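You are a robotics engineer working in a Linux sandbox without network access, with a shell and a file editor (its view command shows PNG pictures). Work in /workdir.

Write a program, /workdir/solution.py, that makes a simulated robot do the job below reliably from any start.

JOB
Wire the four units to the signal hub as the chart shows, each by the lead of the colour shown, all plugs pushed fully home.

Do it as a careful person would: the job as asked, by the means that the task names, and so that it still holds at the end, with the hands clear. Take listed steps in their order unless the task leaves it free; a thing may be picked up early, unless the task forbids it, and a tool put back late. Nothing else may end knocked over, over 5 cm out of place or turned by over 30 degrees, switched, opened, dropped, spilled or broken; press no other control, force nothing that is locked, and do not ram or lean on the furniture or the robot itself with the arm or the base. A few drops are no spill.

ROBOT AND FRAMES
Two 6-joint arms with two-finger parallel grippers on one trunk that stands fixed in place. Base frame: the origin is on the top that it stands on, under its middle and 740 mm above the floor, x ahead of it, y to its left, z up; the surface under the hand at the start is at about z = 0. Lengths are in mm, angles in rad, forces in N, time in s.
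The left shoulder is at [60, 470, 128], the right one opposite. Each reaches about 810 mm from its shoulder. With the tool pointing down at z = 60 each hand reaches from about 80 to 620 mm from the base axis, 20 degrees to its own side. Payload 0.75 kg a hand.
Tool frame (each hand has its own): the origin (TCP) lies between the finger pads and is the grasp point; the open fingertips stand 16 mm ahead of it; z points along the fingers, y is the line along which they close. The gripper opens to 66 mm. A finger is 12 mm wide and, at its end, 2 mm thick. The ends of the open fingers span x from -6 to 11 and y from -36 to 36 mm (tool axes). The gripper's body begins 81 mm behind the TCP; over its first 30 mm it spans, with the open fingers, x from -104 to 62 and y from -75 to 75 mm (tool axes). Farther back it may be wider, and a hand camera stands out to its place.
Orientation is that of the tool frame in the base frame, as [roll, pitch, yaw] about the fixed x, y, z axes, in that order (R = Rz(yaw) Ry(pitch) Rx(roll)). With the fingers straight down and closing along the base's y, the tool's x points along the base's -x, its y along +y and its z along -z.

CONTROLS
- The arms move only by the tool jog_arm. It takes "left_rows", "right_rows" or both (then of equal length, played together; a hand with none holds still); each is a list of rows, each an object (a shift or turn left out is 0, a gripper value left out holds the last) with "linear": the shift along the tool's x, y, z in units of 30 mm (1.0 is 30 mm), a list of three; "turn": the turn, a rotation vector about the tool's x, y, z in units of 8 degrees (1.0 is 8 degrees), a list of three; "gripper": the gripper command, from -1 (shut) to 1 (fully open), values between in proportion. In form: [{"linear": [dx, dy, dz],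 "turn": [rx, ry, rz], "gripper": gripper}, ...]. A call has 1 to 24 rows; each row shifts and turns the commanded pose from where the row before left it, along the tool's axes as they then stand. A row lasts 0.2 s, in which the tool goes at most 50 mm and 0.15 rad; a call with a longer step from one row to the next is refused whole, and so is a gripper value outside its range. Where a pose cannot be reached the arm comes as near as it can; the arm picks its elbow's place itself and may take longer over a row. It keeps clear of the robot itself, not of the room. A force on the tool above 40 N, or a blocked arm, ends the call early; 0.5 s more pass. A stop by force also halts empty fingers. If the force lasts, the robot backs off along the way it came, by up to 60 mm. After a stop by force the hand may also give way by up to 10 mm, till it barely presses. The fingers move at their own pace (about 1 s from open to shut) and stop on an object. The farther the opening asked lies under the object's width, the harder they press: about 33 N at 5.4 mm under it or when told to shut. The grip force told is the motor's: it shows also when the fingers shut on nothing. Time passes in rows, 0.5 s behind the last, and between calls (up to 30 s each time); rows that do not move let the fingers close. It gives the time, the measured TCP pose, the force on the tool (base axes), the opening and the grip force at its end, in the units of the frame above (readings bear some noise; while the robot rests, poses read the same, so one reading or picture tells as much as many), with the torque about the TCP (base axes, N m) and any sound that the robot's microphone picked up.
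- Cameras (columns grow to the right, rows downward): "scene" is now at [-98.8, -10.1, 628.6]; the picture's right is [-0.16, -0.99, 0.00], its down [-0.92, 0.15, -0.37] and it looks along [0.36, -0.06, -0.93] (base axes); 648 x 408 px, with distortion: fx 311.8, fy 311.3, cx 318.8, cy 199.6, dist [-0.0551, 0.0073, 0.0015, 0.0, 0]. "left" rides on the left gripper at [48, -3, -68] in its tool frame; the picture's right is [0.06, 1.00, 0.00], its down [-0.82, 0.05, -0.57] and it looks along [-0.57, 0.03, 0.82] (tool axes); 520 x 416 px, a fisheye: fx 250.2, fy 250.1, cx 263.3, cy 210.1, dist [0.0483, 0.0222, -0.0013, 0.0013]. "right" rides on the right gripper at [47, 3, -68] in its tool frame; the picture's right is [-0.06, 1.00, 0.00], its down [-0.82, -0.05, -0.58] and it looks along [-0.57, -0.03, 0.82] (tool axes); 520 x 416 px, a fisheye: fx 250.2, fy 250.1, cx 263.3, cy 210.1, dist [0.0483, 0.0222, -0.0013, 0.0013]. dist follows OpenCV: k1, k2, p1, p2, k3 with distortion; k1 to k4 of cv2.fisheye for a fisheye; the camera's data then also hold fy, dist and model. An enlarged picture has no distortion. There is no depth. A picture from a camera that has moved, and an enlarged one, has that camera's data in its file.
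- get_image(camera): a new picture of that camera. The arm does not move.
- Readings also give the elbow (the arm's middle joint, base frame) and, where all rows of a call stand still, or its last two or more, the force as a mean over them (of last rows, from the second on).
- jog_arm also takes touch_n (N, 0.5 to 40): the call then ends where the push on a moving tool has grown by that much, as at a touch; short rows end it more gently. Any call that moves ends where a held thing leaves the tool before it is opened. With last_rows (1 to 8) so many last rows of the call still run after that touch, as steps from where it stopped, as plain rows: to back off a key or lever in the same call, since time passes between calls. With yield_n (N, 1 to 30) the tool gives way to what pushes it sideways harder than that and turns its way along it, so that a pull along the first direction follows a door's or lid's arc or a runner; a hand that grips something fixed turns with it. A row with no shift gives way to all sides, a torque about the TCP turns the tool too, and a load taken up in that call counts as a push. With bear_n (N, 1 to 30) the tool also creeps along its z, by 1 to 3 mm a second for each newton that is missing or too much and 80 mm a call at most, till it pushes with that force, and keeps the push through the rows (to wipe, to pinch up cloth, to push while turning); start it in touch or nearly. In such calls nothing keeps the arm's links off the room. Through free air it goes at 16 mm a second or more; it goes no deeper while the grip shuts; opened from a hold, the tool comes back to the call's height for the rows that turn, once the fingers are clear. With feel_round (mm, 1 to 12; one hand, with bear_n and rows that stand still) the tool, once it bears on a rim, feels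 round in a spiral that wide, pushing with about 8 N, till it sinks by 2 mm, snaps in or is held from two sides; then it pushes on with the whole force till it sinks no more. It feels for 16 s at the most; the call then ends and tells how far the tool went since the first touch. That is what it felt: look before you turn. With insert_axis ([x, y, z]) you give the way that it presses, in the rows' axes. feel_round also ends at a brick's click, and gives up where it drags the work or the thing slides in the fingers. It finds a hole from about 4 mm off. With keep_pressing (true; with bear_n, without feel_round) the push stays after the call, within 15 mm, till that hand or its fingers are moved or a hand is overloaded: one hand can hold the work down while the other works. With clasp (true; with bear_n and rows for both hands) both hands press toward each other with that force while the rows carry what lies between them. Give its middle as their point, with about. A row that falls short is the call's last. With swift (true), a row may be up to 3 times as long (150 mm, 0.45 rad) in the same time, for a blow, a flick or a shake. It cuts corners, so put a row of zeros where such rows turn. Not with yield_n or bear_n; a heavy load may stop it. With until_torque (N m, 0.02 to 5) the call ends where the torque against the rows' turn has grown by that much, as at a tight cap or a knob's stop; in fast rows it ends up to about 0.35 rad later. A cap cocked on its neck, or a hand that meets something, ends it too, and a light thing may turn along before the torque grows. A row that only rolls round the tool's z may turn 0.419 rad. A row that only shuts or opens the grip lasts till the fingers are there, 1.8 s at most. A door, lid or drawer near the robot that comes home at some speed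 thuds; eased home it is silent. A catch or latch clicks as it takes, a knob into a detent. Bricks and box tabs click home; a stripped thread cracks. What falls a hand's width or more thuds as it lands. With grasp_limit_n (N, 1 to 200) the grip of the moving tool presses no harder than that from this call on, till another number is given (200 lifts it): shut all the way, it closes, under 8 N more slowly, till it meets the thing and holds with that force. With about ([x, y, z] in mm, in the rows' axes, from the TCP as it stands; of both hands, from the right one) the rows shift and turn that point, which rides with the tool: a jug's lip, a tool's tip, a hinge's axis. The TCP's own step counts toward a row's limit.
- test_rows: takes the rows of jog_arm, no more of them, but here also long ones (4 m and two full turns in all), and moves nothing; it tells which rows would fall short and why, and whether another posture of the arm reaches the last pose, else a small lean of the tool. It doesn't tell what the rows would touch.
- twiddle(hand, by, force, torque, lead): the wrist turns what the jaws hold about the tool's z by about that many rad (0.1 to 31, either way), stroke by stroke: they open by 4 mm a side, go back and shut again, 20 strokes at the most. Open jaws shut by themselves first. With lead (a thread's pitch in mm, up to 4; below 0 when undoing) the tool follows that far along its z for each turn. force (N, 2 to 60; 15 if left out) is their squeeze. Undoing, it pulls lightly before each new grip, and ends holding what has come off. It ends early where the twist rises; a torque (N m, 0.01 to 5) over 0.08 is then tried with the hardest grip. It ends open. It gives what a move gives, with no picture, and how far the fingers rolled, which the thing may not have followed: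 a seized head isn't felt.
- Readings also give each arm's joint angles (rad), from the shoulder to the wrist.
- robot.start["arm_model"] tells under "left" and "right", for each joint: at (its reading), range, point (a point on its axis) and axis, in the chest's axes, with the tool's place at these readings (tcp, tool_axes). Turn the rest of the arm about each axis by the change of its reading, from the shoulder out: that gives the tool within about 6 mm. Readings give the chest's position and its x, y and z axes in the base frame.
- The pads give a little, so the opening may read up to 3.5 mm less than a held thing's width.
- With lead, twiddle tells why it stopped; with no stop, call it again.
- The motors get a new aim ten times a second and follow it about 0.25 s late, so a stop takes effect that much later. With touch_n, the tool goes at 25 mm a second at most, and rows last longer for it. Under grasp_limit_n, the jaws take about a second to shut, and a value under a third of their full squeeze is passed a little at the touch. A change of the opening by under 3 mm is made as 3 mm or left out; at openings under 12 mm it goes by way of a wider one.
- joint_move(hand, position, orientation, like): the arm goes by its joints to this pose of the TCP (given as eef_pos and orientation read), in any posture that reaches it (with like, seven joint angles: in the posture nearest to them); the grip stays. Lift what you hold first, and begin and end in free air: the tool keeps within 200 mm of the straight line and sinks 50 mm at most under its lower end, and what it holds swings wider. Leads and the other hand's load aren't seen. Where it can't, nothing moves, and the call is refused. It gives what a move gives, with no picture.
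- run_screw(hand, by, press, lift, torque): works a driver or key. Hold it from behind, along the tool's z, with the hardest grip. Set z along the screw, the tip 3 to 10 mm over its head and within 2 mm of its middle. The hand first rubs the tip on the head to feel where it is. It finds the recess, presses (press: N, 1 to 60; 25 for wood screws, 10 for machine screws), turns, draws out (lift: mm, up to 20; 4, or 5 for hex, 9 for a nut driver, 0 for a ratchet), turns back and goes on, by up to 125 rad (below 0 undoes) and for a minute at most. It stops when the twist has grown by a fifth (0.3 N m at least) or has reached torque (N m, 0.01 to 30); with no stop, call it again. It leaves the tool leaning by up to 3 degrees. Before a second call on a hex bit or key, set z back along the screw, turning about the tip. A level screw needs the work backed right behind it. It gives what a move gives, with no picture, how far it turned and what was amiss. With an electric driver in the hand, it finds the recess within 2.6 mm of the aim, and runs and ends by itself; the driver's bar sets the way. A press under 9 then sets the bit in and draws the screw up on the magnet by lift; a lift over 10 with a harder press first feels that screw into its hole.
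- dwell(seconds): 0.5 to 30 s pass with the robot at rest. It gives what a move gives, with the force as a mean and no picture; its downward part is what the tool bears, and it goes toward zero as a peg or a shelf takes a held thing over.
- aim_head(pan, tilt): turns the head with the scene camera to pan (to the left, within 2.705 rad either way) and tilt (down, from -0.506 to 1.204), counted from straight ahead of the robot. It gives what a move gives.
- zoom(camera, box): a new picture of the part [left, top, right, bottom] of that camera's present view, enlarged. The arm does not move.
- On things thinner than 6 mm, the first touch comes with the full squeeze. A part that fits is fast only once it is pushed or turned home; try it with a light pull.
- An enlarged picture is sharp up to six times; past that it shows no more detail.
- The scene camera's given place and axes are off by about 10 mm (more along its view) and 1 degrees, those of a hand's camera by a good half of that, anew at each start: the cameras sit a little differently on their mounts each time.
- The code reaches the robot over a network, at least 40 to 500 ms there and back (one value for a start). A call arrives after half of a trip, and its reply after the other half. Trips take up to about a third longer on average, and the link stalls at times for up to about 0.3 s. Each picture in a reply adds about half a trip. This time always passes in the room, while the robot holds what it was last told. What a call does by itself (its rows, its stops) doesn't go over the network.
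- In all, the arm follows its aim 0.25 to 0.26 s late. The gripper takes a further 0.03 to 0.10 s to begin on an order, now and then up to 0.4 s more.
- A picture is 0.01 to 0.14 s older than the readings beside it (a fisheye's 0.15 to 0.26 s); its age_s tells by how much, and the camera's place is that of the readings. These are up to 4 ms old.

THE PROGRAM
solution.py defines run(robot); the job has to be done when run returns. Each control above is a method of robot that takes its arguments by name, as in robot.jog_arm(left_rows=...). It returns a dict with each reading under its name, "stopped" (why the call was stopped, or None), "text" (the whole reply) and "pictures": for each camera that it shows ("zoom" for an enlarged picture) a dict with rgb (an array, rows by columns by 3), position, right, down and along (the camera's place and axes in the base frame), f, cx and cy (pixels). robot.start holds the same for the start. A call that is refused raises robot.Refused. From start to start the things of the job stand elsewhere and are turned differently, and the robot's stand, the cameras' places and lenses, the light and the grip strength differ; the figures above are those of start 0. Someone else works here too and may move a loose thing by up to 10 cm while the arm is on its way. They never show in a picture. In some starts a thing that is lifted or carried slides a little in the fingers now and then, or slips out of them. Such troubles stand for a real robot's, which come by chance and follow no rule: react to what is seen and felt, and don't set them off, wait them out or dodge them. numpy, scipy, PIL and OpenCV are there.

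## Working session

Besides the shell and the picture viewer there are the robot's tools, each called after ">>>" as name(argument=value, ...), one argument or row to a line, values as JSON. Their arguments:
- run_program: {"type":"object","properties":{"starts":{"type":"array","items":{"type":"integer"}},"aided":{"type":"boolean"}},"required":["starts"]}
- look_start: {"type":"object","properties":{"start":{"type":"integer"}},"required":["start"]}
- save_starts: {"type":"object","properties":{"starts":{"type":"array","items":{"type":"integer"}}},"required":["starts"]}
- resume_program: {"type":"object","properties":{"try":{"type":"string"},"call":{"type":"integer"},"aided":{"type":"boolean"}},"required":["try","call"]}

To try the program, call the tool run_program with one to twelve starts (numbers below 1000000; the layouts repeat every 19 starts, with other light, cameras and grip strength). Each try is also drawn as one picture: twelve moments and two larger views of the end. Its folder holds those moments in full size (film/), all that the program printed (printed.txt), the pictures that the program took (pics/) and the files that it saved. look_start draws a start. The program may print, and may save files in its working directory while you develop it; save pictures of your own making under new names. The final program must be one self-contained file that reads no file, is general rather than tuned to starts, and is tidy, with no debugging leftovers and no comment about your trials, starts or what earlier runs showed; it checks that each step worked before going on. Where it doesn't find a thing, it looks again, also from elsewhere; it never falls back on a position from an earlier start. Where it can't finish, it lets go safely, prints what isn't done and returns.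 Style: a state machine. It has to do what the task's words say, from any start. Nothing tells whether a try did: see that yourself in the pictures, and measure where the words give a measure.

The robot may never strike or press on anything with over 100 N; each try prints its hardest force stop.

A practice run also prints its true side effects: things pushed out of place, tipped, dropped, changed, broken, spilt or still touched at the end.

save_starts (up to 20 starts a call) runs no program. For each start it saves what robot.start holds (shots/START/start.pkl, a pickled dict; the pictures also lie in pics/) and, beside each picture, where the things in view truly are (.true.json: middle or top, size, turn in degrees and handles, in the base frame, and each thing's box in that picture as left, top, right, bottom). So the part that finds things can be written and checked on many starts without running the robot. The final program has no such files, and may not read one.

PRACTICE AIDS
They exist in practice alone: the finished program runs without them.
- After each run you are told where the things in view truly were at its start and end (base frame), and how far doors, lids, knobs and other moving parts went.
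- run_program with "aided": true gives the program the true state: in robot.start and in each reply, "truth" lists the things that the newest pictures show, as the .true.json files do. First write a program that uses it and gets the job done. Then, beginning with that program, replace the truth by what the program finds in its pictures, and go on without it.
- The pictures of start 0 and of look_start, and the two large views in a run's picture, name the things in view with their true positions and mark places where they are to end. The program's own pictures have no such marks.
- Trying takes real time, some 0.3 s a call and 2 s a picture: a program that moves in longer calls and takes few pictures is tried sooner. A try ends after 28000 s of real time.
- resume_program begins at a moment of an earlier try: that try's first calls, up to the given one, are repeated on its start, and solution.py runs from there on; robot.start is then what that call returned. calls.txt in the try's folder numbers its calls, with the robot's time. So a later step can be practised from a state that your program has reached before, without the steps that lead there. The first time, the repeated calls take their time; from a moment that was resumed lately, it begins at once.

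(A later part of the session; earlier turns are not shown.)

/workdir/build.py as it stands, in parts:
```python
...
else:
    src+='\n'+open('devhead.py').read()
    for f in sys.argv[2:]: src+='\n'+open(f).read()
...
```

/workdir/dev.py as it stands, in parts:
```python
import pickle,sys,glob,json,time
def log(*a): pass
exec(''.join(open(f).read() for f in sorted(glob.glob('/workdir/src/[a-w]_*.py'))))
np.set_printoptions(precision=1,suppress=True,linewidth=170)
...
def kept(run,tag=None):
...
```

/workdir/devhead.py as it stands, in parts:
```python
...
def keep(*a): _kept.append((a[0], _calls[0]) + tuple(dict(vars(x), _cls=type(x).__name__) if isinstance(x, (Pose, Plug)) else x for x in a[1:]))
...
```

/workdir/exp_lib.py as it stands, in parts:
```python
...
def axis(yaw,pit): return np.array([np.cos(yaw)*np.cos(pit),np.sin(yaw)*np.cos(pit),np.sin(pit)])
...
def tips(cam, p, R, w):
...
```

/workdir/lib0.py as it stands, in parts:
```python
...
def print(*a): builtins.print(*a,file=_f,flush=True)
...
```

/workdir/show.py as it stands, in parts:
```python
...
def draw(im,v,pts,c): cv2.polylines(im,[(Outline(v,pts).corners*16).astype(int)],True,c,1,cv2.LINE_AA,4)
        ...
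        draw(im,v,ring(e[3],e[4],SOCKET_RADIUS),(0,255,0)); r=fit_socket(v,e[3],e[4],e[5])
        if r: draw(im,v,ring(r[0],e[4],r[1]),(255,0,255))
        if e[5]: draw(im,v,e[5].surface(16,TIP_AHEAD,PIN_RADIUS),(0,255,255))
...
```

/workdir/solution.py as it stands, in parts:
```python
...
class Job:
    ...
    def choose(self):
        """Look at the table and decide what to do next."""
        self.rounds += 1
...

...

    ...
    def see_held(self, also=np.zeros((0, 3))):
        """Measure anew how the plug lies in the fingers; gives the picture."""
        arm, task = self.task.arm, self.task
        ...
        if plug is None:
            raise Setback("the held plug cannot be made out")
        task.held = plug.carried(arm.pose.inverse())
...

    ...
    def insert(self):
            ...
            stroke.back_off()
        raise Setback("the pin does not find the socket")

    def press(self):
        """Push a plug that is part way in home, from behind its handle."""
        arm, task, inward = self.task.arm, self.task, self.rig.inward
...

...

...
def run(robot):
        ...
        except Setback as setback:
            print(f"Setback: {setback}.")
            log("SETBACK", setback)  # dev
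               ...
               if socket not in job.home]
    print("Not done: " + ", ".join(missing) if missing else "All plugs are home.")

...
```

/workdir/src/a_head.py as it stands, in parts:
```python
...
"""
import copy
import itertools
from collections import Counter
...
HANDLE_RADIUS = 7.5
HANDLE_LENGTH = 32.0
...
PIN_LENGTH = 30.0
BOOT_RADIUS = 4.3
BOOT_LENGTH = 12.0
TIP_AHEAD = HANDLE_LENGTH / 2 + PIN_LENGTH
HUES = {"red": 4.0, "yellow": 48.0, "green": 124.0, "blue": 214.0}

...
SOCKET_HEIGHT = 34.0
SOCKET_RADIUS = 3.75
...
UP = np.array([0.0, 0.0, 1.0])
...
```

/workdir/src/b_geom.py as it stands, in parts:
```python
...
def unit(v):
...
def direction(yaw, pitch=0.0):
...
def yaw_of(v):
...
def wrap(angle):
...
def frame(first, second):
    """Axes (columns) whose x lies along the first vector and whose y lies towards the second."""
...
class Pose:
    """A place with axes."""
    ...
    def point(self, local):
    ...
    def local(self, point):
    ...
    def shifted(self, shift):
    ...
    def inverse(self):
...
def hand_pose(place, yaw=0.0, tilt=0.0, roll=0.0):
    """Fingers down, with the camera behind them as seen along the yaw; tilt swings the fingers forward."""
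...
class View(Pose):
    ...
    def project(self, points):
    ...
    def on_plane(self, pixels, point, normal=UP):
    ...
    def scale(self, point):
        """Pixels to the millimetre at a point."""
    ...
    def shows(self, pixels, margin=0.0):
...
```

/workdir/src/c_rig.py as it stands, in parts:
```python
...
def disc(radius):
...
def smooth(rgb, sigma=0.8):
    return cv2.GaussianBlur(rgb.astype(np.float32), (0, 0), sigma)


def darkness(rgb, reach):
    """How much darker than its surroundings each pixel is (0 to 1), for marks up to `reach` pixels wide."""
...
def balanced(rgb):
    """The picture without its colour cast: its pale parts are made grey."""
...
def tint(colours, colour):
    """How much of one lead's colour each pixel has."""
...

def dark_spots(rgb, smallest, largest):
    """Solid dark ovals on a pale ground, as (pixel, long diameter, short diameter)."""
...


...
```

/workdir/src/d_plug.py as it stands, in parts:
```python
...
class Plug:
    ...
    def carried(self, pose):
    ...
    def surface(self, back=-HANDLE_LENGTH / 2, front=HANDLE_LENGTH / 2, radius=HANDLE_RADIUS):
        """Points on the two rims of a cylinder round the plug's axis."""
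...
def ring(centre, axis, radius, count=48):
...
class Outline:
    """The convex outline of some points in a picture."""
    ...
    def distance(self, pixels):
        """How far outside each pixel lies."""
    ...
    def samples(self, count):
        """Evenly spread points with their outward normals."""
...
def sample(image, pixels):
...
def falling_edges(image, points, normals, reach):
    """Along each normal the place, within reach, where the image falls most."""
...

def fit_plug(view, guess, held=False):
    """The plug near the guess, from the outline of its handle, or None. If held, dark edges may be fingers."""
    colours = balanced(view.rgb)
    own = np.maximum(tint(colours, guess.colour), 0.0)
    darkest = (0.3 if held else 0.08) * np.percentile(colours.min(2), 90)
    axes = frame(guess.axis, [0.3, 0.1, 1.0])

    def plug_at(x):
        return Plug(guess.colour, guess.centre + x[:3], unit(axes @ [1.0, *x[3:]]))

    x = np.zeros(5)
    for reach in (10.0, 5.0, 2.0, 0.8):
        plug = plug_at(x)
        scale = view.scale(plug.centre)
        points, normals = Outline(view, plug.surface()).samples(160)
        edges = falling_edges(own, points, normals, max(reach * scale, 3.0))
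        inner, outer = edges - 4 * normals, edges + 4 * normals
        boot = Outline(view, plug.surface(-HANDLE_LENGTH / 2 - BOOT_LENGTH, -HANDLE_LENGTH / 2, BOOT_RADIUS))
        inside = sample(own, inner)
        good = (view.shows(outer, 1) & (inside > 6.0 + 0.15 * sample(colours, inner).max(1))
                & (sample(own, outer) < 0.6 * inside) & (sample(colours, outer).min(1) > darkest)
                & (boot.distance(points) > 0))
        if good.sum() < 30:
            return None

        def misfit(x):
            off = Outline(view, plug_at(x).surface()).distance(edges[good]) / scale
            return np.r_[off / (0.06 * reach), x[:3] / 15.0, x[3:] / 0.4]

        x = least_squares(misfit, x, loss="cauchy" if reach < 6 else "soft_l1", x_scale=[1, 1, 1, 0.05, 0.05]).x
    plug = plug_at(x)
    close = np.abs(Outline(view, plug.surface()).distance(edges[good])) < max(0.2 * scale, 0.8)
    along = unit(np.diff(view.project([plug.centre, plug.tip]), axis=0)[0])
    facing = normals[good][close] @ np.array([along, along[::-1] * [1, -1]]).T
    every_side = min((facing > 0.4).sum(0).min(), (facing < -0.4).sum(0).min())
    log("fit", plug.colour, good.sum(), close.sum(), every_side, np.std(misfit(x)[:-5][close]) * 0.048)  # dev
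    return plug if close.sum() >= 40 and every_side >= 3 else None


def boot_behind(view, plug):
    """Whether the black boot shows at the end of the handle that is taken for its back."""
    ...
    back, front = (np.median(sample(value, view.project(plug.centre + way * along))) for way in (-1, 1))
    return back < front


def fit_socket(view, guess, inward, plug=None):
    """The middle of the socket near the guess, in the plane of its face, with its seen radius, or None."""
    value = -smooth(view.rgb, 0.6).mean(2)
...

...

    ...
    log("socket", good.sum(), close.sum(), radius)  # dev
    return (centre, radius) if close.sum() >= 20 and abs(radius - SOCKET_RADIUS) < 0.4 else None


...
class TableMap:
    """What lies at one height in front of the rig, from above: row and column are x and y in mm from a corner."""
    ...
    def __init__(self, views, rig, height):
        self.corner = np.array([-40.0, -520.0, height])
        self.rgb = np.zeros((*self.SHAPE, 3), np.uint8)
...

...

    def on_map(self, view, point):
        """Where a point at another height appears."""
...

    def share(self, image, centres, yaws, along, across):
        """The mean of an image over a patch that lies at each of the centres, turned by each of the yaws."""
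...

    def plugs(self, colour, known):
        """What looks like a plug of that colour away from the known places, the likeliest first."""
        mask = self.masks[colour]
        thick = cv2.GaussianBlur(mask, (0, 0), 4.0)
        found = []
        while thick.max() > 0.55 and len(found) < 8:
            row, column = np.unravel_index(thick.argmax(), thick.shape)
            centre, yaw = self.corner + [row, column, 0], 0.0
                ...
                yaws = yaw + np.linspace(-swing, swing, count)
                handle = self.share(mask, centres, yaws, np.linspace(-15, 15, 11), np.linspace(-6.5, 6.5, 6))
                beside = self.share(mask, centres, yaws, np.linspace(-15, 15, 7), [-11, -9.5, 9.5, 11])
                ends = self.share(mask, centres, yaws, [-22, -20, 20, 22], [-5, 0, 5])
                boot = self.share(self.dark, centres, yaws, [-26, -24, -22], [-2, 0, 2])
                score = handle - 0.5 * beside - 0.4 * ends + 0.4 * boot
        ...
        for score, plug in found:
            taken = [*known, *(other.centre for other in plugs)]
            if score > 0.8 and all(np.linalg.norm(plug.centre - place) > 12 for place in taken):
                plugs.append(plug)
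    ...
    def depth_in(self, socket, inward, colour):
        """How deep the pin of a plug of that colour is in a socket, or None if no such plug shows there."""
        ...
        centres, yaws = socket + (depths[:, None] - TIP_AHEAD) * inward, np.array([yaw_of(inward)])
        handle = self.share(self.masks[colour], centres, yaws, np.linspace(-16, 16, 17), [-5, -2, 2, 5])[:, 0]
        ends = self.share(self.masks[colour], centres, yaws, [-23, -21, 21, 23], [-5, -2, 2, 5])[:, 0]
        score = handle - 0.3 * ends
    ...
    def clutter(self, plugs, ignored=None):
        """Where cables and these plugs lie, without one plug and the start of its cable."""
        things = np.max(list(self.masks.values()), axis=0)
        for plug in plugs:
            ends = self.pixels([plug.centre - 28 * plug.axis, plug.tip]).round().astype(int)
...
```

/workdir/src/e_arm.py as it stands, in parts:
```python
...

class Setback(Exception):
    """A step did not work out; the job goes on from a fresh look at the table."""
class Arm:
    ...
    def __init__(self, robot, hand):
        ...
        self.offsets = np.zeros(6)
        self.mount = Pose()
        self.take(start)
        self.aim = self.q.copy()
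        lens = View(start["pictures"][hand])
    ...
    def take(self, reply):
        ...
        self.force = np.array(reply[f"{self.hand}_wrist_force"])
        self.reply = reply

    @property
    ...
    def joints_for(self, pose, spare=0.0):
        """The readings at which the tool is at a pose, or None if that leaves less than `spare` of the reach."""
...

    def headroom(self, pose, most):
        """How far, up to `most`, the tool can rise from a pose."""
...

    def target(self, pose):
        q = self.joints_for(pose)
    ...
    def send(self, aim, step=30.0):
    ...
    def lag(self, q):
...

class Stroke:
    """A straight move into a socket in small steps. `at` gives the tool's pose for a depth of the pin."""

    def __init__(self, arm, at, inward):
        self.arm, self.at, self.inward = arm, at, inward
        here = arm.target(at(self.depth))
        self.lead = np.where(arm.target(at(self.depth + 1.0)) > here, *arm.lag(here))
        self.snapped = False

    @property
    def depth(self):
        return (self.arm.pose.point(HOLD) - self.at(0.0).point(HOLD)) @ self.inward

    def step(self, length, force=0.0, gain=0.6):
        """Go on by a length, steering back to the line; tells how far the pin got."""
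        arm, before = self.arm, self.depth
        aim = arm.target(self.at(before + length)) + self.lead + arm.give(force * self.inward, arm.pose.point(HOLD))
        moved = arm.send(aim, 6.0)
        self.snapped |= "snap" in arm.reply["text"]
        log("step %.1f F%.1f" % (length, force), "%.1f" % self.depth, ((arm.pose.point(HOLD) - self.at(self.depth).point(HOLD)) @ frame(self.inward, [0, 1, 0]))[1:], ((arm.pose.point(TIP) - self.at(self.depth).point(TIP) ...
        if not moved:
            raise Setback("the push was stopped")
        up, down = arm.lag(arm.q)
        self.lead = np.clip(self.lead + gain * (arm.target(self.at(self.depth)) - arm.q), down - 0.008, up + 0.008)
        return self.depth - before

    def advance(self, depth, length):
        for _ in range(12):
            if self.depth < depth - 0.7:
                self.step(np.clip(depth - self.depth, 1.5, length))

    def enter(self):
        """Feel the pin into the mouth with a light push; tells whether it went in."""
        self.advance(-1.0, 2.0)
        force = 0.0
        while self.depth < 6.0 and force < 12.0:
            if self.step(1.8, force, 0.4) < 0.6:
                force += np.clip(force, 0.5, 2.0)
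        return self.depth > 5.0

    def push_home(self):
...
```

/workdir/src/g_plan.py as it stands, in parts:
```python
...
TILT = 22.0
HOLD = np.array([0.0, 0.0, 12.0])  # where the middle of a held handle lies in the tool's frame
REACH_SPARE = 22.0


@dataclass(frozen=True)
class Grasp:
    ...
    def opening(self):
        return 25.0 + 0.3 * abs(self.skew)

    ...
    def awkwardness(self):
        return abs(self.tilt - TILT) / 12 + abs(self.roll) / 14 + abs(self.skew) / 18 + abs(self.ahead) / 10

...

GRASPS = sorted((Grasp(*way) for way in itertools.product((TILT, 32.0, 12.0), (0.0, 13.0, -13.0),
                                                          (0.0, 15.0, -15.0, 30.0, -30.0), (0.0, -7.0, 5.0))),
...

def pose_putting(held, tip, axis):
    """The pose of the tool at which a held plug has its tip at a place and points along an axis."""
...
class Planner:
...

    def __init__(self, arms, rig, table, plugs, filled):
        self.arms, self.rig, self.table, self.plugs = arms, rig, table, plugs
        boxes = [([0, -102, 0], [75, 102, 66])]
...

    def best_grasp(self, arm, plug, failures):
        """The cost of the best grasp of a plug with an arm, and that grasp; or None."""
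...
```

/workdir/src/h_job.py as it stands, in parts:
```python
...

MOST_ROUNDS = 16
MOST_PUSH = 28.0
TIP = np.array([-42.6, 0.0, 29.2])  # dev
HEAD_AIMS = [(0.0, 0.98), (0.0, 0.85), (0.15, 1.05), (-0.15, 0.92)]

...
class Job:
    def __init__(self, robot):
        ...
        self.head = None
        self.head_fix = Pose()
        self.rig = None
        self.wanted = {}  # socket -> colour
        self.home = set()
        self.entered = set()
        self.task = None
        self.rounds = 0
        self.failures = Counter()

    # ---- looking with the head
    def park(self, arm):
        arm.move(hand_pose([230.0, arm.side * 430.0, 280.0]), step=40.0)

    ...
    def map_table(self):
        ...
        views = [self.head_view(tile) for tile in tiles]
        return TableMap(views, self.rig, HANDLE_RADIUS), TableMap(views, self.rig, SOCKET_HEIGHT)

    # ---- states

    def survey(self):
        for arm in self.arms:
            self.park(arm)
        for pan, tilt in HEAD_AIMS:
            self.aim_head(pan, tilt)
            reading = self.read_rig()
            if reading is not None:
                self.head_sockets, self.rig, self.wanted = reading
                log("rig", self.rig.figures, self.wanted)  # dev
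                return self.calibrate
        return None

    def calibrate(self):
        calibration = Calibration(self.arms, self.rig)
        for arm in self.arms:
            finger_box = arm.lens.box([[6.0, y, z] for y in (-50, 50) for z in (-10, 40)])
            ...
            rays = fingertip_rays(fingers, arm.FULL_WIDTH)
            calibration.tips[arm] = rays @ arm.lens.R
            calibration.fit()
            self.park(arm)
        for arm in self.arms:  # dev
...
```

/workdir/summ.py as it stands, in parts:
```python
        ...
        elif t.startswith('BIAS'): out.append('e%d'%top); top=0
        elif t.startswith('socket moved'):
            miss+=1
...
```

View /workdir/tmp/m.png

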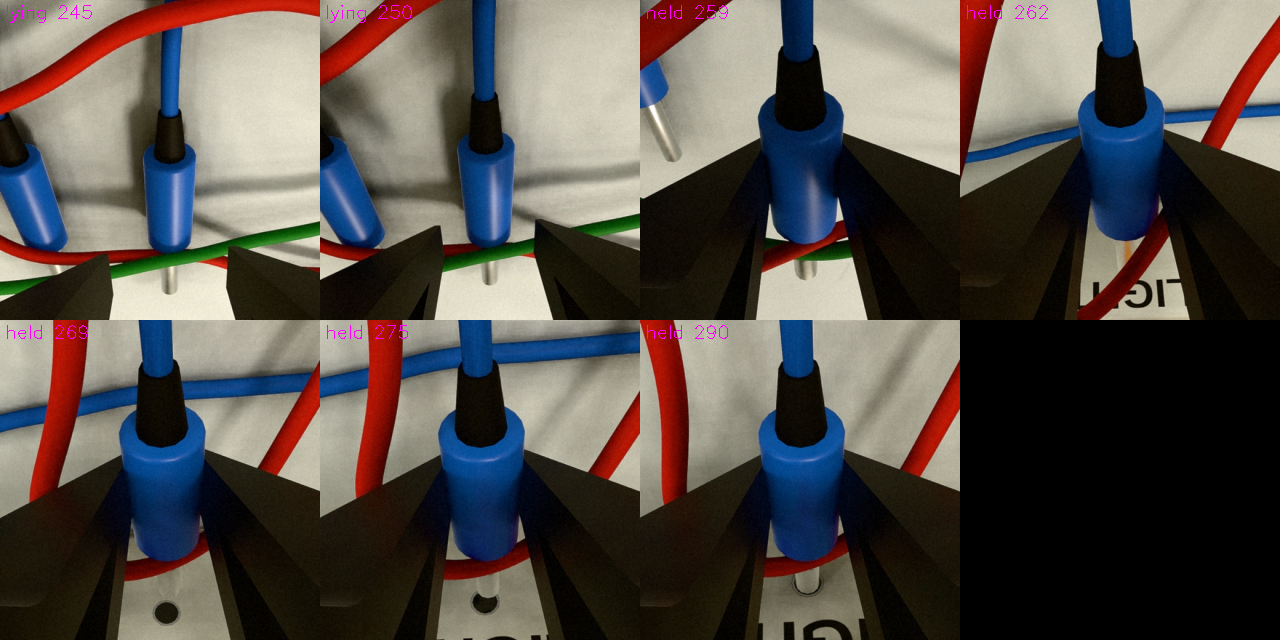

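```bash
cd /workdir && cp -r src src_bak1 && python3 - <<'EOF'
p='src/a_head.py'; s=open(p).read()
s=s.replace("BOOT_LENGTH = 12.0\n","BOOT_LENGTH = 12.0\nCABLE_RADIUS = 2.3\n")
open(p,'w').write(s)

p='src/c_rig.py'; s=open(p).read()
s=s.replace('''def dark_spots(''','''def vividness(colours, wanted=tuple(HUES)):
    """How purely each pixel has one of some leads' colours (0 to 1)."""
    return np.max([tint(colours, colour) for colour in wanted], axis=0) / (colours.max(-1) + 10.0)


def dark_spots(''',1)
open(p,'w').write(s)

p='src/d_plug.py'; s=open(p).read()
a=s.index("def fit_plug("); b=s.index("def boot_behind(")
s=s[:a]+'''def fit_plug(view, guess, held=False):
    """The plug near the guess, from the outline of its handle, or None. If held, dark edges may be fingers."""
    colours = balanced(view.rgb)
    own = np.maximum(tint(colours, guess.colour), 0.0)
    others = [colour for colour in HUES if colour != guess.colour]
    darkest = (0.3 if held else 0.08) * np.percentile(colours.min(2), 90)
    axes = frame(guess.axis, [0.3, 0.1, 1.0])

    def plug_at(x):
        return Plug(guess.colour, guess.centre + x[:3], unit(axes @ [1.0, *x[3:]]))

    def edges_near(plug, reach):
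        points, normals = Outline(view, plug.surface()).samples(160)
        edges = falling_edges(own, points, normals, max(reach * view.scale(plug.centre), 3.0))
        inner, outer = sample(colours, edges - 4 * normals), sample(colours, edges + 4 * normals)
        inside = tint(inner, guess.colour)
        boot = Outline(view, plug.surface(-HANDLE_LENGTH / 2 - BOOT_LENGTH, -HANDLE_LENGTH / 2, BOOT_RADIUS))
        good = (view.shows(edges, 5) & (inside > 6.0 + 0.15 * inner.max(1)) & (tint(outer, guess.colour) < 0.6 * inside)
                & (outer.min(1) > darkest) & (vividness(outer, others) < 0.25) & (boot.distance(points) > 0))
        return edges[good], normals[good]

    def offsets(x, edges):
        return Outline(view, plug_at(x).surface()).distance(edges) / view.scale(guess.centre)

    def refine(reaches):
        """How many edge points bear a fit out, and the fit."""
        x = np.zeros(5)
        for reach in reaches:
            edges, normals = edges_near(plug_at(x), reach)
            if len(edges) < 25:
                return 0, None
            x = least_squares(lambda x: np.r_[offsets(x, edges) / (0.06 * reach), x[:3] / 8.0, x[3:] / 0.3], x,
                              loss="cauchy" if reach < 6 else "soft_l1", x_scale=[1, 1, 1, 0.05, 0.05]).x
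        plug = plug_at(x)
        close = np.abs(offsets(x, edges)) < 0.2
        along = unit(np.diff(view.project([plug.centre, plug.tip]), axis=0)[0])
        ahead, aside = np.array([along, along[::-1] * [1, -1]]) @ normals[close].T
        bounded = min((aside > 0.7).sum(), (aside < -0.7).sum()) >= 6 and (np.abs(ahead) > 0.5).sum() >= 8
        log("fit", plug.colour, len(edges), close.sum(), (aside > 0.7).sum(), (aside < -0.7).sum(), (ahead > 0.5).sum(), (ahead < -0.5).sum())  # dev
        return (close.sum(), plug) if bounded and close.sum() >= max(36, 0.7 * len(edges)) else (0, None)

    return max((refine(reaches) for reaches in ((2.5, 1.5, 0.8), (5.0, 2.0, 0.8), (10.0, 5.0, 2.0, 0.8))),
               key=lambda fit: fit[0])[1]


def pin_covered(view, plug):
    """Whether a cable lies across the pin."""
    across = unit(np.cross(plug.axis, plug.centre - view.p))
    points = [[plug.centre + along * plug.axis + aside * across for aside in (-2.0, 0.0, 2.0)]
              for along in np.arange(HANDLE_LENGTH / 2, TIP_AHEAD + 1.0, 0.7)]
    pixels = view.project(points).reshape(-1, 3, 2)
    open_to_view = Outline(view, plug.surface(radius=HANDLE_RADIUS + 0.5)).distance(pixels[:, 1]) > 2.0
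    vivid = vividness(sample(balanced(view.rgb), pixels)).mean(1) > 0.3
    return (vivid & open_to_view).sum() >= 3


'''+s[b:]
s=s.replace('''    return back < front
''','''    return back < front or vividness(sample(balanced(view.rgb), view.project(plug.centre - along))).max() > 0.3
''')
s=s.replace('''.astype(np.float32)

    def pixels(self''','''.astype(np.float32)
        self.coloured = np.max(list(self.masks.values()), axis=0)

    def pixels(self''')
s=s.replace('''        mask = self.masks[colour]
        thick = cv2.GaussianBlur(mask, (0, 0), 4.0)
        found = []
        while thick.max() > 0.55 and len(found) < 8:''','''        mask = self.masks[colour]
        hidden = self.coloured - mask
        thick = cv2.GaussianBlur(mask, (0, 0), 4.0)
        found = []
        while thick.max() > 0.52 and len(found) < 8:''')
s=s.replace("handle = self.share(mask, centres, yaws, np.linspace(-15, 15, 11), np.linspace(-6.5, 6.5, 6))","handle = self.share(mask + 0.6 * hidden, centres, yaws, range(-15, 16, 3), np.linspace(-6.5, 6.5, 6))")
s=s.replace("boot = self.share(self.dark, centres","boot = self.share(np.maximum(self.dark, 0.3 * hidden), centres")
s=s.replace("score > 0.8 and","score > 0.85 and")
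s=s.replace('''        handle = self.share(self.masks[colour], centres, yaws, np.linspace(-16, 16, 17), [-5, -2, 2, 5])[:, 0]
        ends''','''        maybe = 0.5 * self.masks[colour] + 0.5 * self.coloured
        handle = self.share(maybe, centres, yaws, np.linspace(-16, 16, 17), [-5, -2, 2, 5])[:, 0]
        ends''')
s=s.replace('''        things = np.max(list(self.masks.values()), axis=0)
''','''        things = self.coloured.copy()
''')
s+='''
    def lies_over(self, upper, lower):
        """Whether one lead lies across another: it then breaks the other's line more than the other breaks its own."""
        def breaks(a, b):
            return (cv2.morphologyEx(self.masks[b], cv2.MORPH_CLOSE, disc(7)) * self.masks[a]).sum()

        return breaks(upper, lower) > breaks(lower, upper) + 12

    def way_along(self, colour, start, radius):
        """For each pixel of a lead how far along the cable it is from a circle round a place; else -1."""
        bridged = cv2.dilate(self.masks[colour], disc(7)) * np.maximum(self.coloured, self.dark)
        line = (cv2.dilate(np.maximum(self.masks[colour], bridged), disc(2)) > 0).astype(np.uint8)
        front = cv2.circle(np.zeros_like(line), tuple(self.pixels(start).round().astype(int)), radius, 1, -1) & line
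        way = np.full(self.SHAPE, -1.0)
        for step in range(0, 600, 3):
            way[front > 0] = step
            front = cv2.dilate(front, disc(3)) & line & (way < 0)
        return np.where(self.masks[colour] > 0, way, -1.0)

    def far_end(self, colour, start):
        """The end of the visible cable that begins nearest to a place, or None."""
        places = np.argwhere(cv2.erode(self.masks[colour], disc(1)) > 0) @ np.eye(2, 3) + self.corner
        if len(places) == 0:
            return None
        way = self.way_along(colour, places[np.linalg.norm(places - start, axis=1).argmin()], 6)
        return self.corner + [*np.unravel_index(way.argmax(), way.shape), 0]

    def cable_holds(self, colour, end):
        """Places to take a cable near its end: how far from the end, the place, and the direction to the end."""
        way = self.way_along(colour, end, 36)
        pixels = np.argwhere(way >= 0)
        ways = way[tuple(pixels.T)]
        holds = []
        for pixel in pixels[(ways >= 9) & (ways <= 130) & (ways % 9 == 0)]:
            near = np.linalg.norm(pixels - pixel, axis=1) < 10
            middle = pixels[near].mean(0)
            spread, axes = np.linalg.eigh(np.cov(pixels[near].T, bias=True))
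            place = np.array([*(middle + self.corner[:2]), CABLE_RADIUS])
            if spread[1] > 6 * spread[0] > 0 and all(np.linalg.norm(place - hold[1]) > 7 for hold in holds):
                rising = (pixels[near] - middle) @ axes[:, 1] @ ways[near] > 0
                holds.append((way[tuple(pixel)], place, np.r_[-axes[:, 1] if rising else axes[:, 1], 0.0]))
        return holds
'''
open(p,'w').write(s)

p='src/e_arm.py'; s=open(p).read()
a=s.index("    def headroom("); b=s.index("    def target(")
s=s[:a]+'''    def within_reach(self, pose):
        """The pose or, if that is too far out, the same drawn in towards the shoulder."""
        inwards = unit((self.pivots[1] - pose.p) * [1, 1, 0])
        nearer = (pose.shifted(way * inwards) for way in range(0, 160, 5))
        return next((near for near in nearer if self.joints_for(near, 4.0) is not None), pose)

'''+s[b:]
s=s.replace('''        self.reply = reply
''','''        self.snapped = self.snapped or "snap" in reply["text"]
        self.reply = reply
''')
s=s.replace('''        self.mount = Pose()
''','''        self.mount = Pose()
        self.snapped = False
''')
a=s.index("class Stroke:")
s=s[:a]+'''class Stroke:
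    """A straight move into or out of a socket in small steps. `at` gives the tool's pose for a depth along the way."""

    MOST_FORCE = 28.0

    def __init__(self, arm, at, way):
        self.arm, self.at, self.way = arm, at, way
        here = arm.target(at(self.depth))
        self.lead = np.where(arm.target(at(self.depth + 1.0)) > here, *arm.lag(here))

    @property
    def depth(self):
        return (self.arm.pose.point(HOLD) - self.at(0.0).point(HOLD)) @ self.way

    def step(self, length, force=0.0, steering=0.0):
        """Go on by a length, steering back to the line; tells how far the tool got."""
        arm, before = self.arm, self.depth
        aim = arm.target(self.at(before + length)) + self.lead + arm.give(force * self.way, arm.pose.point(HOLD))
        arm.send(aim, 6.0)
        log("step %.1f F%.1f" % (length, force), "%.1f" % self.depth, ((arm.pose.point(HOLD) - self.at(self.depth).point(HOLD)) @ frame(self.way, [0, 1, 0]))[1:], arm.force)  # dev
        up, down = arm.lag(arm.q)
        self.lead = np.clip(self.lead + steering * (arm.target(self.at(self.depth)) - arm.q), down - 0.008, up + 0.008)
        return self.depth - before

    def advance(self, depth, length):
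        """Go through free air to a depth."""
        for _ in range(12):
            if self.depth < depth - 0.7:
                self.step(np.clip(depth - self.depth, 1.5, length), steering=0.6)

    def enter(self):
        """Feel the pin into the mouth with a light push; tells whether it went in."""
        self.advance(-1.0, 2.0)
        force = 0.0
        while self.depth < 7.0 and force < 12.0:
            if self.step(1.8, force, steering=0.4) < 0.6:
                force += np.clip(force, 0.5, 2.0)
        return self.depth > 6.0

    def drive(self, depth, done=lambda: False):
        """Go on with growing force until that is done or a depth is reached, then ease off."""
        arm, force = self.arm, 2.0
        while not done() and force <= self.MOST_FORCE and self.depth < depth:
            if self.step(2.0, force) < 1.5:
                force += np.clip(36.0 - np.linalg.norm(arm.force), 1.0, 3.0)
            if arm.reply["stopped"]:
                return
        arm.send(arm.q + self.lead / 2, 12.0)

    def push_home(self):
        """Tells whether the plug snapped home."""
        self.arm.snapped = False
        self.drive(PIN_LENGTH + 7.0, lambda: self.arm.snapped)
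        return self.arm.snapped

    def back_off(self):
        for _ in range(3):
            self.arm.step_to(self.at(self.depth - 4.0))
'''
s=s.replace('''class Setback(''','''HOLD = np.array([0.0, 0.0, 12.0])  # where the middle of a held handle lies in the tool's frame


class Setback(''')
open(p,'w').write(s)

p='src/g_plan.py'; s=open(p).read()
s=s.replace("HOLD = np.array([0.0, 0.0, 12.0])  # where the middle of a held handle lies in the tool's frame\n","")
a=s.index("GRASPS = sorted("); b=s.index("def pose_putting(")
s=s[:a]+'''GRASPS = [Grasp(*way) for way in itertools.product((TILT, 32.0, 12.0), (0.0, 13.0, -13.0),
                                                   (0.0, 15.0, -15.0, 30.0, -30.0), (0.0, -7.0, 5.0, -12.0, 11.0))]
CABLE_GRASPS = [Grasp(tilt, roll, 0.0, -CABLE_HOLD) for tilt in (12.0, -8.0, 30.0) for roll in (0.0, 13.0, -13.0)]


@dataclass
class Task:
    """A plug to take to a socket or, where that cannot be done at once, to a free spot."""
    arm: Arm
    plug: Plug
    grasp: Grasp = Grasp()
    socket: int = None
    spot: Plug = None
    held: Plug = None  # how the plug lies in the tool's frame while it is off the table
    measured: bool = False
    setbacks: int = 0

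    @property
    def by_cable(self):
        return self.grasp in CABLE_GRASPS


'''+s[b:]
s=s.replace("REACH_SPARE = 22.0\n","REACH_SPARE = 22.0\nCABLE_HOLD = 55.0  # a cable is handled as if a plug lay this far ahead of the fingers\n")
s=s.replace("        return 25.0 + 0.3 * abs(self.skew)","        return (32.0 if self.ahead == -CABLE_HOLD else 25.0) + 0.3 * abs(self.skew)")
s=s.replace("abs(self.skew) / 18 + abs(self.ahead) / 10","abs(self.skew) / 18 + max(self.ahead, 0) / 8 + min(abs(self.ahead), 12) / 12")
s=s.replace('''    def __init__(self, arms, rig, table, plugs, filled):
        self.arms, self.rig, self.table, self.plugs = arms, rig, table, plugs''','''    def __init__(self, arms, rig, table, plugs, filled, misses):
        self.arms, self.rig, self.table, self.plugs, self.misses = arms, rig, table, plugs, misses''')
a=s.index("    def best_grasp(")
s=s[:a]+'''    def room_behind(self, task, pose, most):
        """How far, up to `most`, the hand can draw a plug back along the table and then lift it."""
        for way in np.linspace(most, 0.0, 7):
            back = pose.shifted(-way * task.plug.axis)
            if self.clearance(back, 15.0) > 6.0 and task.arm.joints_for(back.shifted(70 * UP), 4.0) is not None:
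                return way
        return 0.0

    def crowding(self, image, plug, grasp, aside):
        """The share of the ground at some distances beside the fingers' middle that things take up."""
        yaw = np.array([yaw_of(plug.axis) + np.radians(grasp.skew)])
        middle = plug.centre + (grasp.ahead - 1.0) * plug.axis
        return self.table.share(image, [middle], yaw, np.linspace(-9, 9, 10), np.r_[aside, -aside]).item()

    def missed(self, arm, plug, grasp):
        """How much the earlier misses at about the same place count against a grasp."""
        place = grasp.pose(plug).p
        return sum(1.0 + (miss.arm is arm and miss.grasp == grasp) for miss in self.misses
                   if miss.plug.colour == plug.colour and np.linalg.norm(miss.grasp.pose(miss.plug).p - place) < 15)

    def best_grasp(self, arm, plug, grasps):
        """The cost of the best of some grasps with an arm, how much is in its way, and that grasp; or None."""
        if np.linalg.norm((plug.centre - arm.pivots[1])[:2]) > 760:
            return None
        things = self.table.clutter(self.plugs, plug if grasps is GRASPS else None)
        cables = self.table.coloured - self.table.masks[plug.colour]
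        options = []
        for grasp in grasps:
            in_way = (10 * self.crowding(things, plug, grasp, np.linspace(10, grasp.opening / 2 + 6, 5))
                      + 20 * self.crowding(cables, plug, grasp, np.array([1.0, 3.0, 5.0, 7.0])))
            options.append((grasp.awkwardness + in_way + self.missed(arm, plug, grasp), in_way, grasp))
        options.sort(key=lambda option: option[0])
        return next((option for option in options if self.fits(arm, plug, option[2])), None)

    def free_spot(self, task, taker):
        """A clear place where the task's arm can lay its plug and another arm can take it; or None."""
        things = self.table.clutter([other for other in self.plugs if other is not task.plug], task.plug)
        things -= 0.6 * self.table.masks[task.plug.colour] * things
        options = []
        for back, y, yaw in itertools.product(range(90, 330, 15), range(-210, 211, 15), range(-80, 81, 20)):
            spot = Plug(task.plug.colour, self.rig.point([-back, y, HANDLE_RADIUS]), direction(np.radians(yaw)))
            wrist = spot.centre[1] - 70 * spot.axis[1]
            if spot.centre[0] > 110 and (abs(wrist) < 85 or (taker is task.arm and wrist * taker.side > 0)):
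                centres, yaws = [spot.centre], np.array([yaw_of(spot.axis)])
                under = self.table.share(things, centres, yaws, np.arange(-30, 48, 3), np.arange(-21, 22, 3)).item()
                around = self.table.share(things, centres, yaws, np.arange(-60, 70, 4), np.arange(-48, 49, 4)).item()
                swing = abs(wrap(yaws[0] - yaw_of(task.plug.axis)))
                options.append((40 * under + 20 * around + 0.7 * swing + abs(back - 140) / 200, spot))
        options.sort(key=lambda option: option[0])
        laying = Grasp(task.grasp.tilt, ahead=task.grasp.ahead)
        return next((spot for _, spot in options if self.clearance(laying.pose(spot), 25.0) > 25.0
                     and self.fits(task.arm, spot, laying, 25.0) and self.fits(taker, spot, Grasp(), 25.0)), None)

    def taker(self, socket):
        """The arm that is nearer to a socket."""
        return max(self.arms, key=lambda arm: arm.side * self.rig.sockets[socket][1])

    def first_task(self, options, socket):
        """Of (cost, task) pairs the cheapest task that has a socket or gets a spot; or None."""
        for _, task in sorted(options, key=lambda option: option[0]):
            if task.socket is None:
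                task.spot = self.free_spot(task, self.taker(socket))
            if task.socket is not None or task.spot is not None:
                return task
        return None

    def by_handle(self, colour, socket, most_in_way):
        """The task that brings a plug of a colour to a socket, or nearer to it; or None."""
        options = []
        for plug, arm in itertools.product(self.plugs, self.arms):
            option = self.best_grasp(arm, plug, GRASPS) if plug.colour == colour else None
            if option is not None and option[1] < most_in_way:
                direct = self.reaches(arm, socket) and option[2].ahead < 8.0
                cost = option[0] - self.rig.local(plug.centre)[0] / 80 + 3.0 * (not direct)
                log("  option", plug.colour, plug.centre[:2], arm.hand, option, direct, cost)  # dev
                options.append((cost, Task(arm, plug, option[2], socket if direct else None)))
        return self.first_task(options, socket)

    def by_cable(self, colour, socket, seat):
        """The task that draws a buried or cornered plug into the open by its cable; or None."""
        ends = [plug.centre for plug in self.plugs if plug.colour == colour] or [self.table.far_end(colour, seat)]
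        options = []
        for end in (end for end in ends if end is not None):
            for (way, place, towards), arm in itertools.product(self.table.cable_holds(colour, end), self.arms):
                plug = Plug(colour, place + CABLE_HOLD * towards + UP, towards)
                option = self.best_grasp(arm, plug, CABLE_GRASPS)
                if option is not None:
                    near_seat = np.linalg.norm(place - seat) < 150
                    options.append((option[0] + 2 * option[1] + way / 40 + 4 * near_seat, Task(arm, plug, option[2])))
        return self.first_task(options, socket)

    def lead_order(self, open_sockets):
        """The colours still to be wired: a begun lead first, upper ones before lower, and those near the rig early."""
        waiting = [colour for colour, sockets in open_sockets.items() if sockets]

        def rank(colour):
            places = [self.rig.local(plug.centre) for plug in self.plugs if plug.colour == colour]
            covered = any(self.table.lies_over(other, colour) for other in waiting if other != colour)
            crossing = any(place[1] * self.rig.spread[open_sockets[colour][0]] < 0 for place in places)
            return len(open_sockets[colour]), covered, min((-place[0] for place in places), default=500) + 50 * crossing

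        return sorted(waiting, key=rank)
'''
open(p,'w').write(s)

p='src/h_job.py'; s=open(p).read()
s=s.replace('''MOST_ROUNDS = 16
MOST_PUSH = 28.0
TIP = np.array([-42.6, 0.0, 29.2])  # dev
''','''MOST_ROUNDS = 48
MOST_SETBACKS = 30
''')
s=s.replace('''        self.home = set()
        self.entered = set()
        self.task = None
        self.rounds = 0
        self.failures = Counter()
''','''        self.entered = set()  # sockets with a pin in them
        self.home = set()  # sockets whose plug has snapped home
        self.pressed = Counter()  # socket -> tries at a plug that is part way in
        self.planner = None
        self.task = None
        self.misses = []  # the tasks that failed since a plug last went home
        self.rounds = 0
''')
s=s.replace("self.head_fix = Pose()\n","self.head_fix = Pose()\n        self.head_sockets = None\n")
s=s.replace('''        arm.move(hand_pose([230.0, arm.side * 430.0, 280.0]), step=40.0)''','''        arm.move(hand_pose([230.0, arm.side * 430.0, 280.0]), step=40.0)''')
s=s.replace('''        return TableMap(views, self.rig, HANDLE_RADIUS), TableMap(views, self.rig, SOCKET_HEIGHT)
''','''        return TableMap(views, self.rig, HANDLE_RADIUS), TableMap(views, self.rig, SOCKET_HEIGHT)

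    def search_table(self):
        """A map from the hands' cameras, for a plug that the head does not find."""
        views = []
        for arm in self.arms:
            for y in (330.0, 110.0):
                arm.move(arm.within_reach(hand_pose([self.rig.p[0] - 40.0, arm.side * y, 200.0])))
                view = arm.picture()
                corners = [[x, arm.side * y + aside, 0.0] for x in (60.0, self.rig.p[0]) for aside in (-120, 120)]
                views += [view, arm.look(corners)]
            self.park(arm)
        return TableMap(views[::2] + views[1::2], self.rig, HANDLE_RADIUS)
''')
s=s.replace('''        for arm in self.arms:
            self.park(arm)
        for pan''','''        """Find the sockets and read the chart."""
        self.head_fix = Pose()
        for arm in self.arms:
            self.park(arm)
        for pan''')
s=s.replace('''                return self.calibrate
        return None
''','''                return self.calibrate
        print("The sockets or the chart cannot be made out.")
        return None
''')
s=s.replace('''    def calibrate(self):
''','''    def calibrate(self):
        """Look at the sockets with each hand from several places, to learn where the hands really are."""
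''')
s=s.replace('''            calibration.tips[arm] = rays @ arm.lens.R
            calibration.fit()
''','''            if rays is None or not calibration.sightings[arm]:
                raise Setback(f"the {arm.hand} camera does not show its fingers and the sockets")
            calibration.tips[arm] = rays @ arm.lens.R
            calibration.fit()
            if calibration.agreeing(arm) < 5:
                raise Setback(f"the {arm.hand} camera's views of the sockets do not agree")
''')
open(p,'w').write(s)
EOF
cat > src/i_steps.py <<'EOF'

    def check_sockets(self, strip):
        """The plugs that are in sockets, by socket; those that have come loose are struck off."""
        depths = {socket: strip.depth_in(self.rig.sockets[socket], self.rig.inward, self.wanted[socket])
                  for socket in self.entered if socket in self.home or self.pressed[socket] < 3}
        log("ROUND", self.rounds, "home", sorted(self.home), depths)  # dev
        self.entered = {socket for socket, depth in depths.items() if depth is not None}
        self.home = {socket for socket in self.home & self.entered if depths[socket] > PIN_LENGTH - 7}
        inward = self.rig.inward
        return {socket: Plug(self.wanted[socket], self.rig.sockets[socket] + (depths[socket] - TIP_AHEAD) * inward, inward)
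                for socket in self.entered}

    def plan_on(self, table, seated, open_sockets):
        """A planner for the free plugs on a map."""
        known = [plug.centre for plug in seated.values()]
        plugs = [plug for colour in HUES for plug in table.plugs(colour, known)[:len(open_sockets[colour])]]
        return Planner(self.arms, self.rig, table, plugs, self.entered, self.misses)

    def choose(self):
        """Look at the table and decide what to do next."""
        self.rounds += 1
        self.task = None
        checkpoint(self)  # dev
        table, strip = self.map_table()
        keep("map", table.rgb)  # dev
        seated = self.check_sockets(strip)
        if len(self.home) == len(self.wanted) or self.rounds > MOST_ROUNDS:
            return None
        open_sockets = {colour: [socket for socket in sorted(self.wanted, reverse=True)
                                 if self.wanted[socket] == colour and socket not in self.entered] for colour in HUES}
        self.planner = self.plan_on(table, seated, open_sockets)
        for socket in self.entered - self.home:
            self.task = Task(self.planner.taker(socket), seated[socket], socket=socket)
            self.pressed[socket] += 1
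            return self.press if self.pressed[socket] == 1 else self.unplug
        for colour in self.planner.lead_order(open_sockets):
            if all(plug.colour != colour for plug in self.planner.plugs):
                second_look = self.plan_on(self.search_table(), seated, open_sockets)
                self.planner.plugs += [plug for plug in second_look.plugs if plug.colour == colour]
            self.task = self.task_for(colour, open_sockets[colour][0], seated)
            if self.task is not None:
                log("TASK", self.task.arm.hand, self.task.plug, self.task.grasp, self.task.socket, self.task.spot)  # dev
                return self.pick
        print("No plug that is left can be taken.")
        return None

    def task_for(self, colour, socket, seated):
        """Take a plug by its handle; if that is buried or was missed twice, draw it out by its cable first."""
        seat = next((plug.centre for plug in seated.values() if plug.colour == colour), self.rig.point([200, 0, 0]))
        missed = sum(miss.plug.colour == colour for miss in self.misses)
        task = self.planner.by_handle(colour, socket, 4.0) if missed % 3 < 2 else None
        return task or self.planner.by_cable(colour, socket, seat) or self.planner.by_handle(colour, socket, np.inf)

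    def see_lying(self, guess):
        """Where a plug that is not held really is, and whether a cable lies across its pin."""
        view = self.task.arm.look(guess.surface(-40.0, TIP_AHEAD, 18.0))
        keep("lying", view, guess)  # dev
        plug = fit_plug(view, guess)
        if plug is None or not boot_behind(view, plug):
            raise Setback(f"the {guess.colour} plug does not show where it was seen")
        log("lying", plug.centre, np.degrees(yaw_of(plug.axis)), np.degrees(plug.axis[2]), "moved", plug.centre - guess.centre)  # dev
        return plug, pin_covered(view, plug)

    def check_grip(self):
        width = self.task.arm.width
        if not (1.5 < width < 6.5 if self.task.by_cable else 11.5 < width < 15.5):
            self.task.held = None if width < 1.5 else self.task.held
            raise Setback(f"the fingers are {width} mm apart and do not hold what they should")

    def see_held(self, also=np.zeros((0, 3))):
        """Measure anew how the plug lies in the fingers; gives the picture."""
        arm, task = self.task.arm, self.task
        view = arm.look(np.vstack([task.held.carried(arm.pose).surface(-28.0, TIP_AHEAD + 4, 13.0), also]))
        keep("held", view, task.held.carried(arm.pose))  # dev
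        self.check_grip()
        plug = fit_plug(view, task.held.carried(arm.pose), held=True)
        if plug is not None:
            task.held, task.measured = plug.carried(arm.pose.inverse()), True
            log("held", task.held.centre, task.held.tip, np.degrees(np.arcsin(task.held.axis[2])))  # dev
        return view

    def hover(self, pose):
        """Come down from above to a pose in free air."""
        arm = self.task.arm
        arm.move(arm.within_reach(pose.shifted(100 * UP)), arm.within_reach(pose))

    def pick(self):
        """Take hold of a plug or its cable, draw it out from under other cables, and lift it."""
        task = self.task
        arm, grasp, plug = task.arm, task.grasp, task.plug
        arm.grip(grasp.opening)
        self.hover(grasp.pose(plug).shifted(45 * UP - 12 * plug.axis))
        covered = task.by_cable or self.planner.cable_ahead(plug)
        if not task.by_cable:
            plug, _ = self.see_lying(plug)
            arm.settle(grasp.pose(plug).shifted(20 * UP), 2.0, tries=4)
            plug, crossed = self.see_lying(plug)
            covered = covered or crossed
        pose = grasp.pose(plug)
        arm.settle(pose.shifted(10 * UP), 1.5, tries=5)
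        arm.settle(pose, [2.0, 2.0, 1.0], tries=4)
        arm.grip(0.0)
        log("grip", arm.width, covered)  # dev
        self.check_grip()
        task.held = grasp.held(plug.colour)
        if covered:
            back = self.planner.room_behind(task, pose, 60.0)
            pose = pose.shifted(8 * UP - back * task.plug.axis)
            arm.move(pose, step=12.0)
        arm.move(pose.shifted(60 * UP), step=20.0)
        return self.lay_down if task.socket is None else self.insert

    def carry(self, pose):
        """Take what is held out to the open strip between the pole and the rig, then to a pose."""
        arm = self.task.arm
        place = self.rig.local(arm.pose.p)[0]
        shift = np.clip(place, 140.0 - self.rig.p[0], -110.0) - place
        detour = [arm.within_reach(arm.pose.shifted(shift * self.rig.inward))] if abs(shift) > 10 else []
        arm.move(*detour, arm.within_reach(pose), step=20.0)
        self.check_grip()

    def lay_down(self):
        """Put the plug on its spot."""
        task = self.task

        def over_spot(height):
            return task.arm.within_reach(pose_putting(task.held, task.spot.tip + height * UP, task.spot.axis))

        self.carry(over_spot(60.0))
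        if not task.by_cable:
            self.see_held()
        task.arm.settle(over_spot(15.0), 3.0, tries=3)
        task.arm.settle(over_spot(0.5), [4.0, 4.0, 1.5], tries=3)
        return self.withdraw

    def insert(self):
        """Bring the pin into its socket by sight, then push the plug home."""
        arm, task, inward = self.task.arm, self.task, self.rig.inward
        socket = self.rig.sockets[task.socket]

        def at(depth, height=0.0):
            return pose_putting(task.held, socket + depth * inward + height * UP, inward)

        def look(also=np.zeros((0, 3))):
            view = self.see_held(also)
            if task.measured and pin_covered(view, task.held.carried(arm.pose)):
                raise Setback("a cable rides on the pin")
            return view

        look()
        self.carry(at(-65.0, 40.0))
        look()
        if not task.measured:
            raise Setback("the held plug cannot be made out")
        if arm.joints_for(at(PIN_LENGTH + 8.0)) is None or self.planner.clearance(at(PIN_LENGTH - 4.0), 15.0) < 2.0:
            raise Setback("the plug lies badly in the fingers")
        arm.move(at(-34.0, 25.0), step=15.0)
        for _ in range(4):
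            arm.settle(at(-24.0, 5.0), 3.0, tries=2)
            stroke = Stroke(arm, at, inward)
            for gap in (16.0, 8.0):
                stroke.advance(-gap, 3.0)
                view = look(ring(socket, inward, 9.0))
                keep("socket", view, socket, inward, task.held.carried(arm.pose))  # dev
                found = fit_socket(view, socket, inward, task.held.carried(arm.pose))
                log("socket moved", found is not None and (found - socket) @ self.rig.R)  # dev
                socket = socket if found is None else found - AIM_BELOW * UP
            if stroke.enter():
                self.see_held()
                plug = task.held.carried(arm.pose)
                mouth = plug.centre + plug.axis * ((socket - plug.centre) @ inward / (plug.axis @ inward))
                log("BIAS", arm.hand, task.plug.colour, task.socket, (mouth - socket) @ self.rig.R, np.degrees(plug.axis @ self.rig.R), stroke.depth)  # dev
                if np.linalg.norm(mouth - socket) < 3.0 and stroke.depth > 5.0:
                    socket = mouth
                    self.entered.add(task.socket)
                    self.pressed[task.socket] = 0
                    return self.seat(stroke)
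            stroke.back_off()
        raise Setback("the pin does not find the socket")

    def seat(self, stroke):
        if stroke.push_home():
            self.home.add(self.task.socket)
            self.misses.clear()
        return self.withdraw

    def take_seated(self, grasp):
        """Shut the fingers on a plug that is part way in; gives the tool's pose for each depth of the pin."""
        arm, inward = self.task.arm, self.rig.inward
        arm.grip(grasp.opening)
        self.hover(grasp.pose(self.task.plug).shifted(35 * UP - 10 * inward))
        plug, _ = self.see_lying(self.task.plug)
        arm.settle(grasp.pose(plug).shifted(15 * UP - 2 * inward), 1.5, tries=4)
        arm.settle(grasp.pose(plug), 1.2, tries=5)
        arm.grip(0.0)
        log("boot", arm.width)  # dev
        pose, start = arm.pose, (plug.tip - self.rig.sockets[self.task.socket]) @ inward
        return lambda depth: pose.shifted((depth - start) * inward)

    def press(self):
        """Push a plug that is part way in home, from behind its handle."""
        at = self.take_seated(Grasp(ahead=-25.5))
        return self.seat(Stroke(self.task.arm, at, self.rig.inward))

    def unplug(self):
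        """Pull out a plug that will not go home and lay it down, to start afresh."""
        task = self.task
        task.grasp = Grasp(ahead=-4.0)
        at = self.take_seated(task.grasp)
        self.check_grip()
        stroke = Stroke(task.arm, lambda out: at(-out), -self.rig.inward)
        stroke.drive(5.0)
        if stroke.depth < 0.0:
            raise Setback("the plug does not come out")
        self.entered.discard(task.socket)
        task.held = task.grasp.held(task.plug.colour)
        return self.put_away

    def put_away(self):
        """Back away from the rig with the held plug and find a spot for it."""
        task, arm = self.task, self.task.arm
        back = min(-70.0 - self.rig.local(task.held.carried(arm.pose).tip)[0], 0.0) * self.rig.inward
        rise = max(70.0 - arm.pose.p[2], 0.0) * UP
        arm.move(arm.within_reach(arm.pose.shifted(back + 0.2 * rise)),
                 arm.within_reach(arm.pose.shifted(back + rise)), step=15.0)
        task.spot = self.planner.free_spot(task, arm)
        return self.set_down if task.spot is None else self.lay_down

    def set_down(self):
        """Lower what is held to the table where it is."""
        arm = self.task.arm
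        if self.rig.local(arm.pose.p)[0] < -60.0:
            arm.settle(arm.pose.shifted((18.0 - arm.pose.point(HOLD)[2]) * UP), 4.0, tries=3)
        return self.withdraw

    def clear(self, arm):
        """Let go, rise, and leave the head's view."""
        arm.grip(max(26.0, arm.width))
        if arm.pose.p[2] < 150.0:
            above = arm.within_reach(arm.pose.shifted(50 * UP - 8 * self.rig.inward))
            place = self.rig.local(above.p)[0]
            shift = np.clip(place, 140.0 - self.rig.p[0], -90.0) - place
            arm.move(above, arm.within_reach(above.shifted(shift * self.rig.inward + 70 * UP)), step=20.0)
        self.park(arm)

    def withdraw(self):
        self.task.held = None
        self.clear(self.task.arm)
        return self.choose

    def recover(self):
        """After a setback: put down what is held, clear the hand, and look afresh."""
        task = self.task
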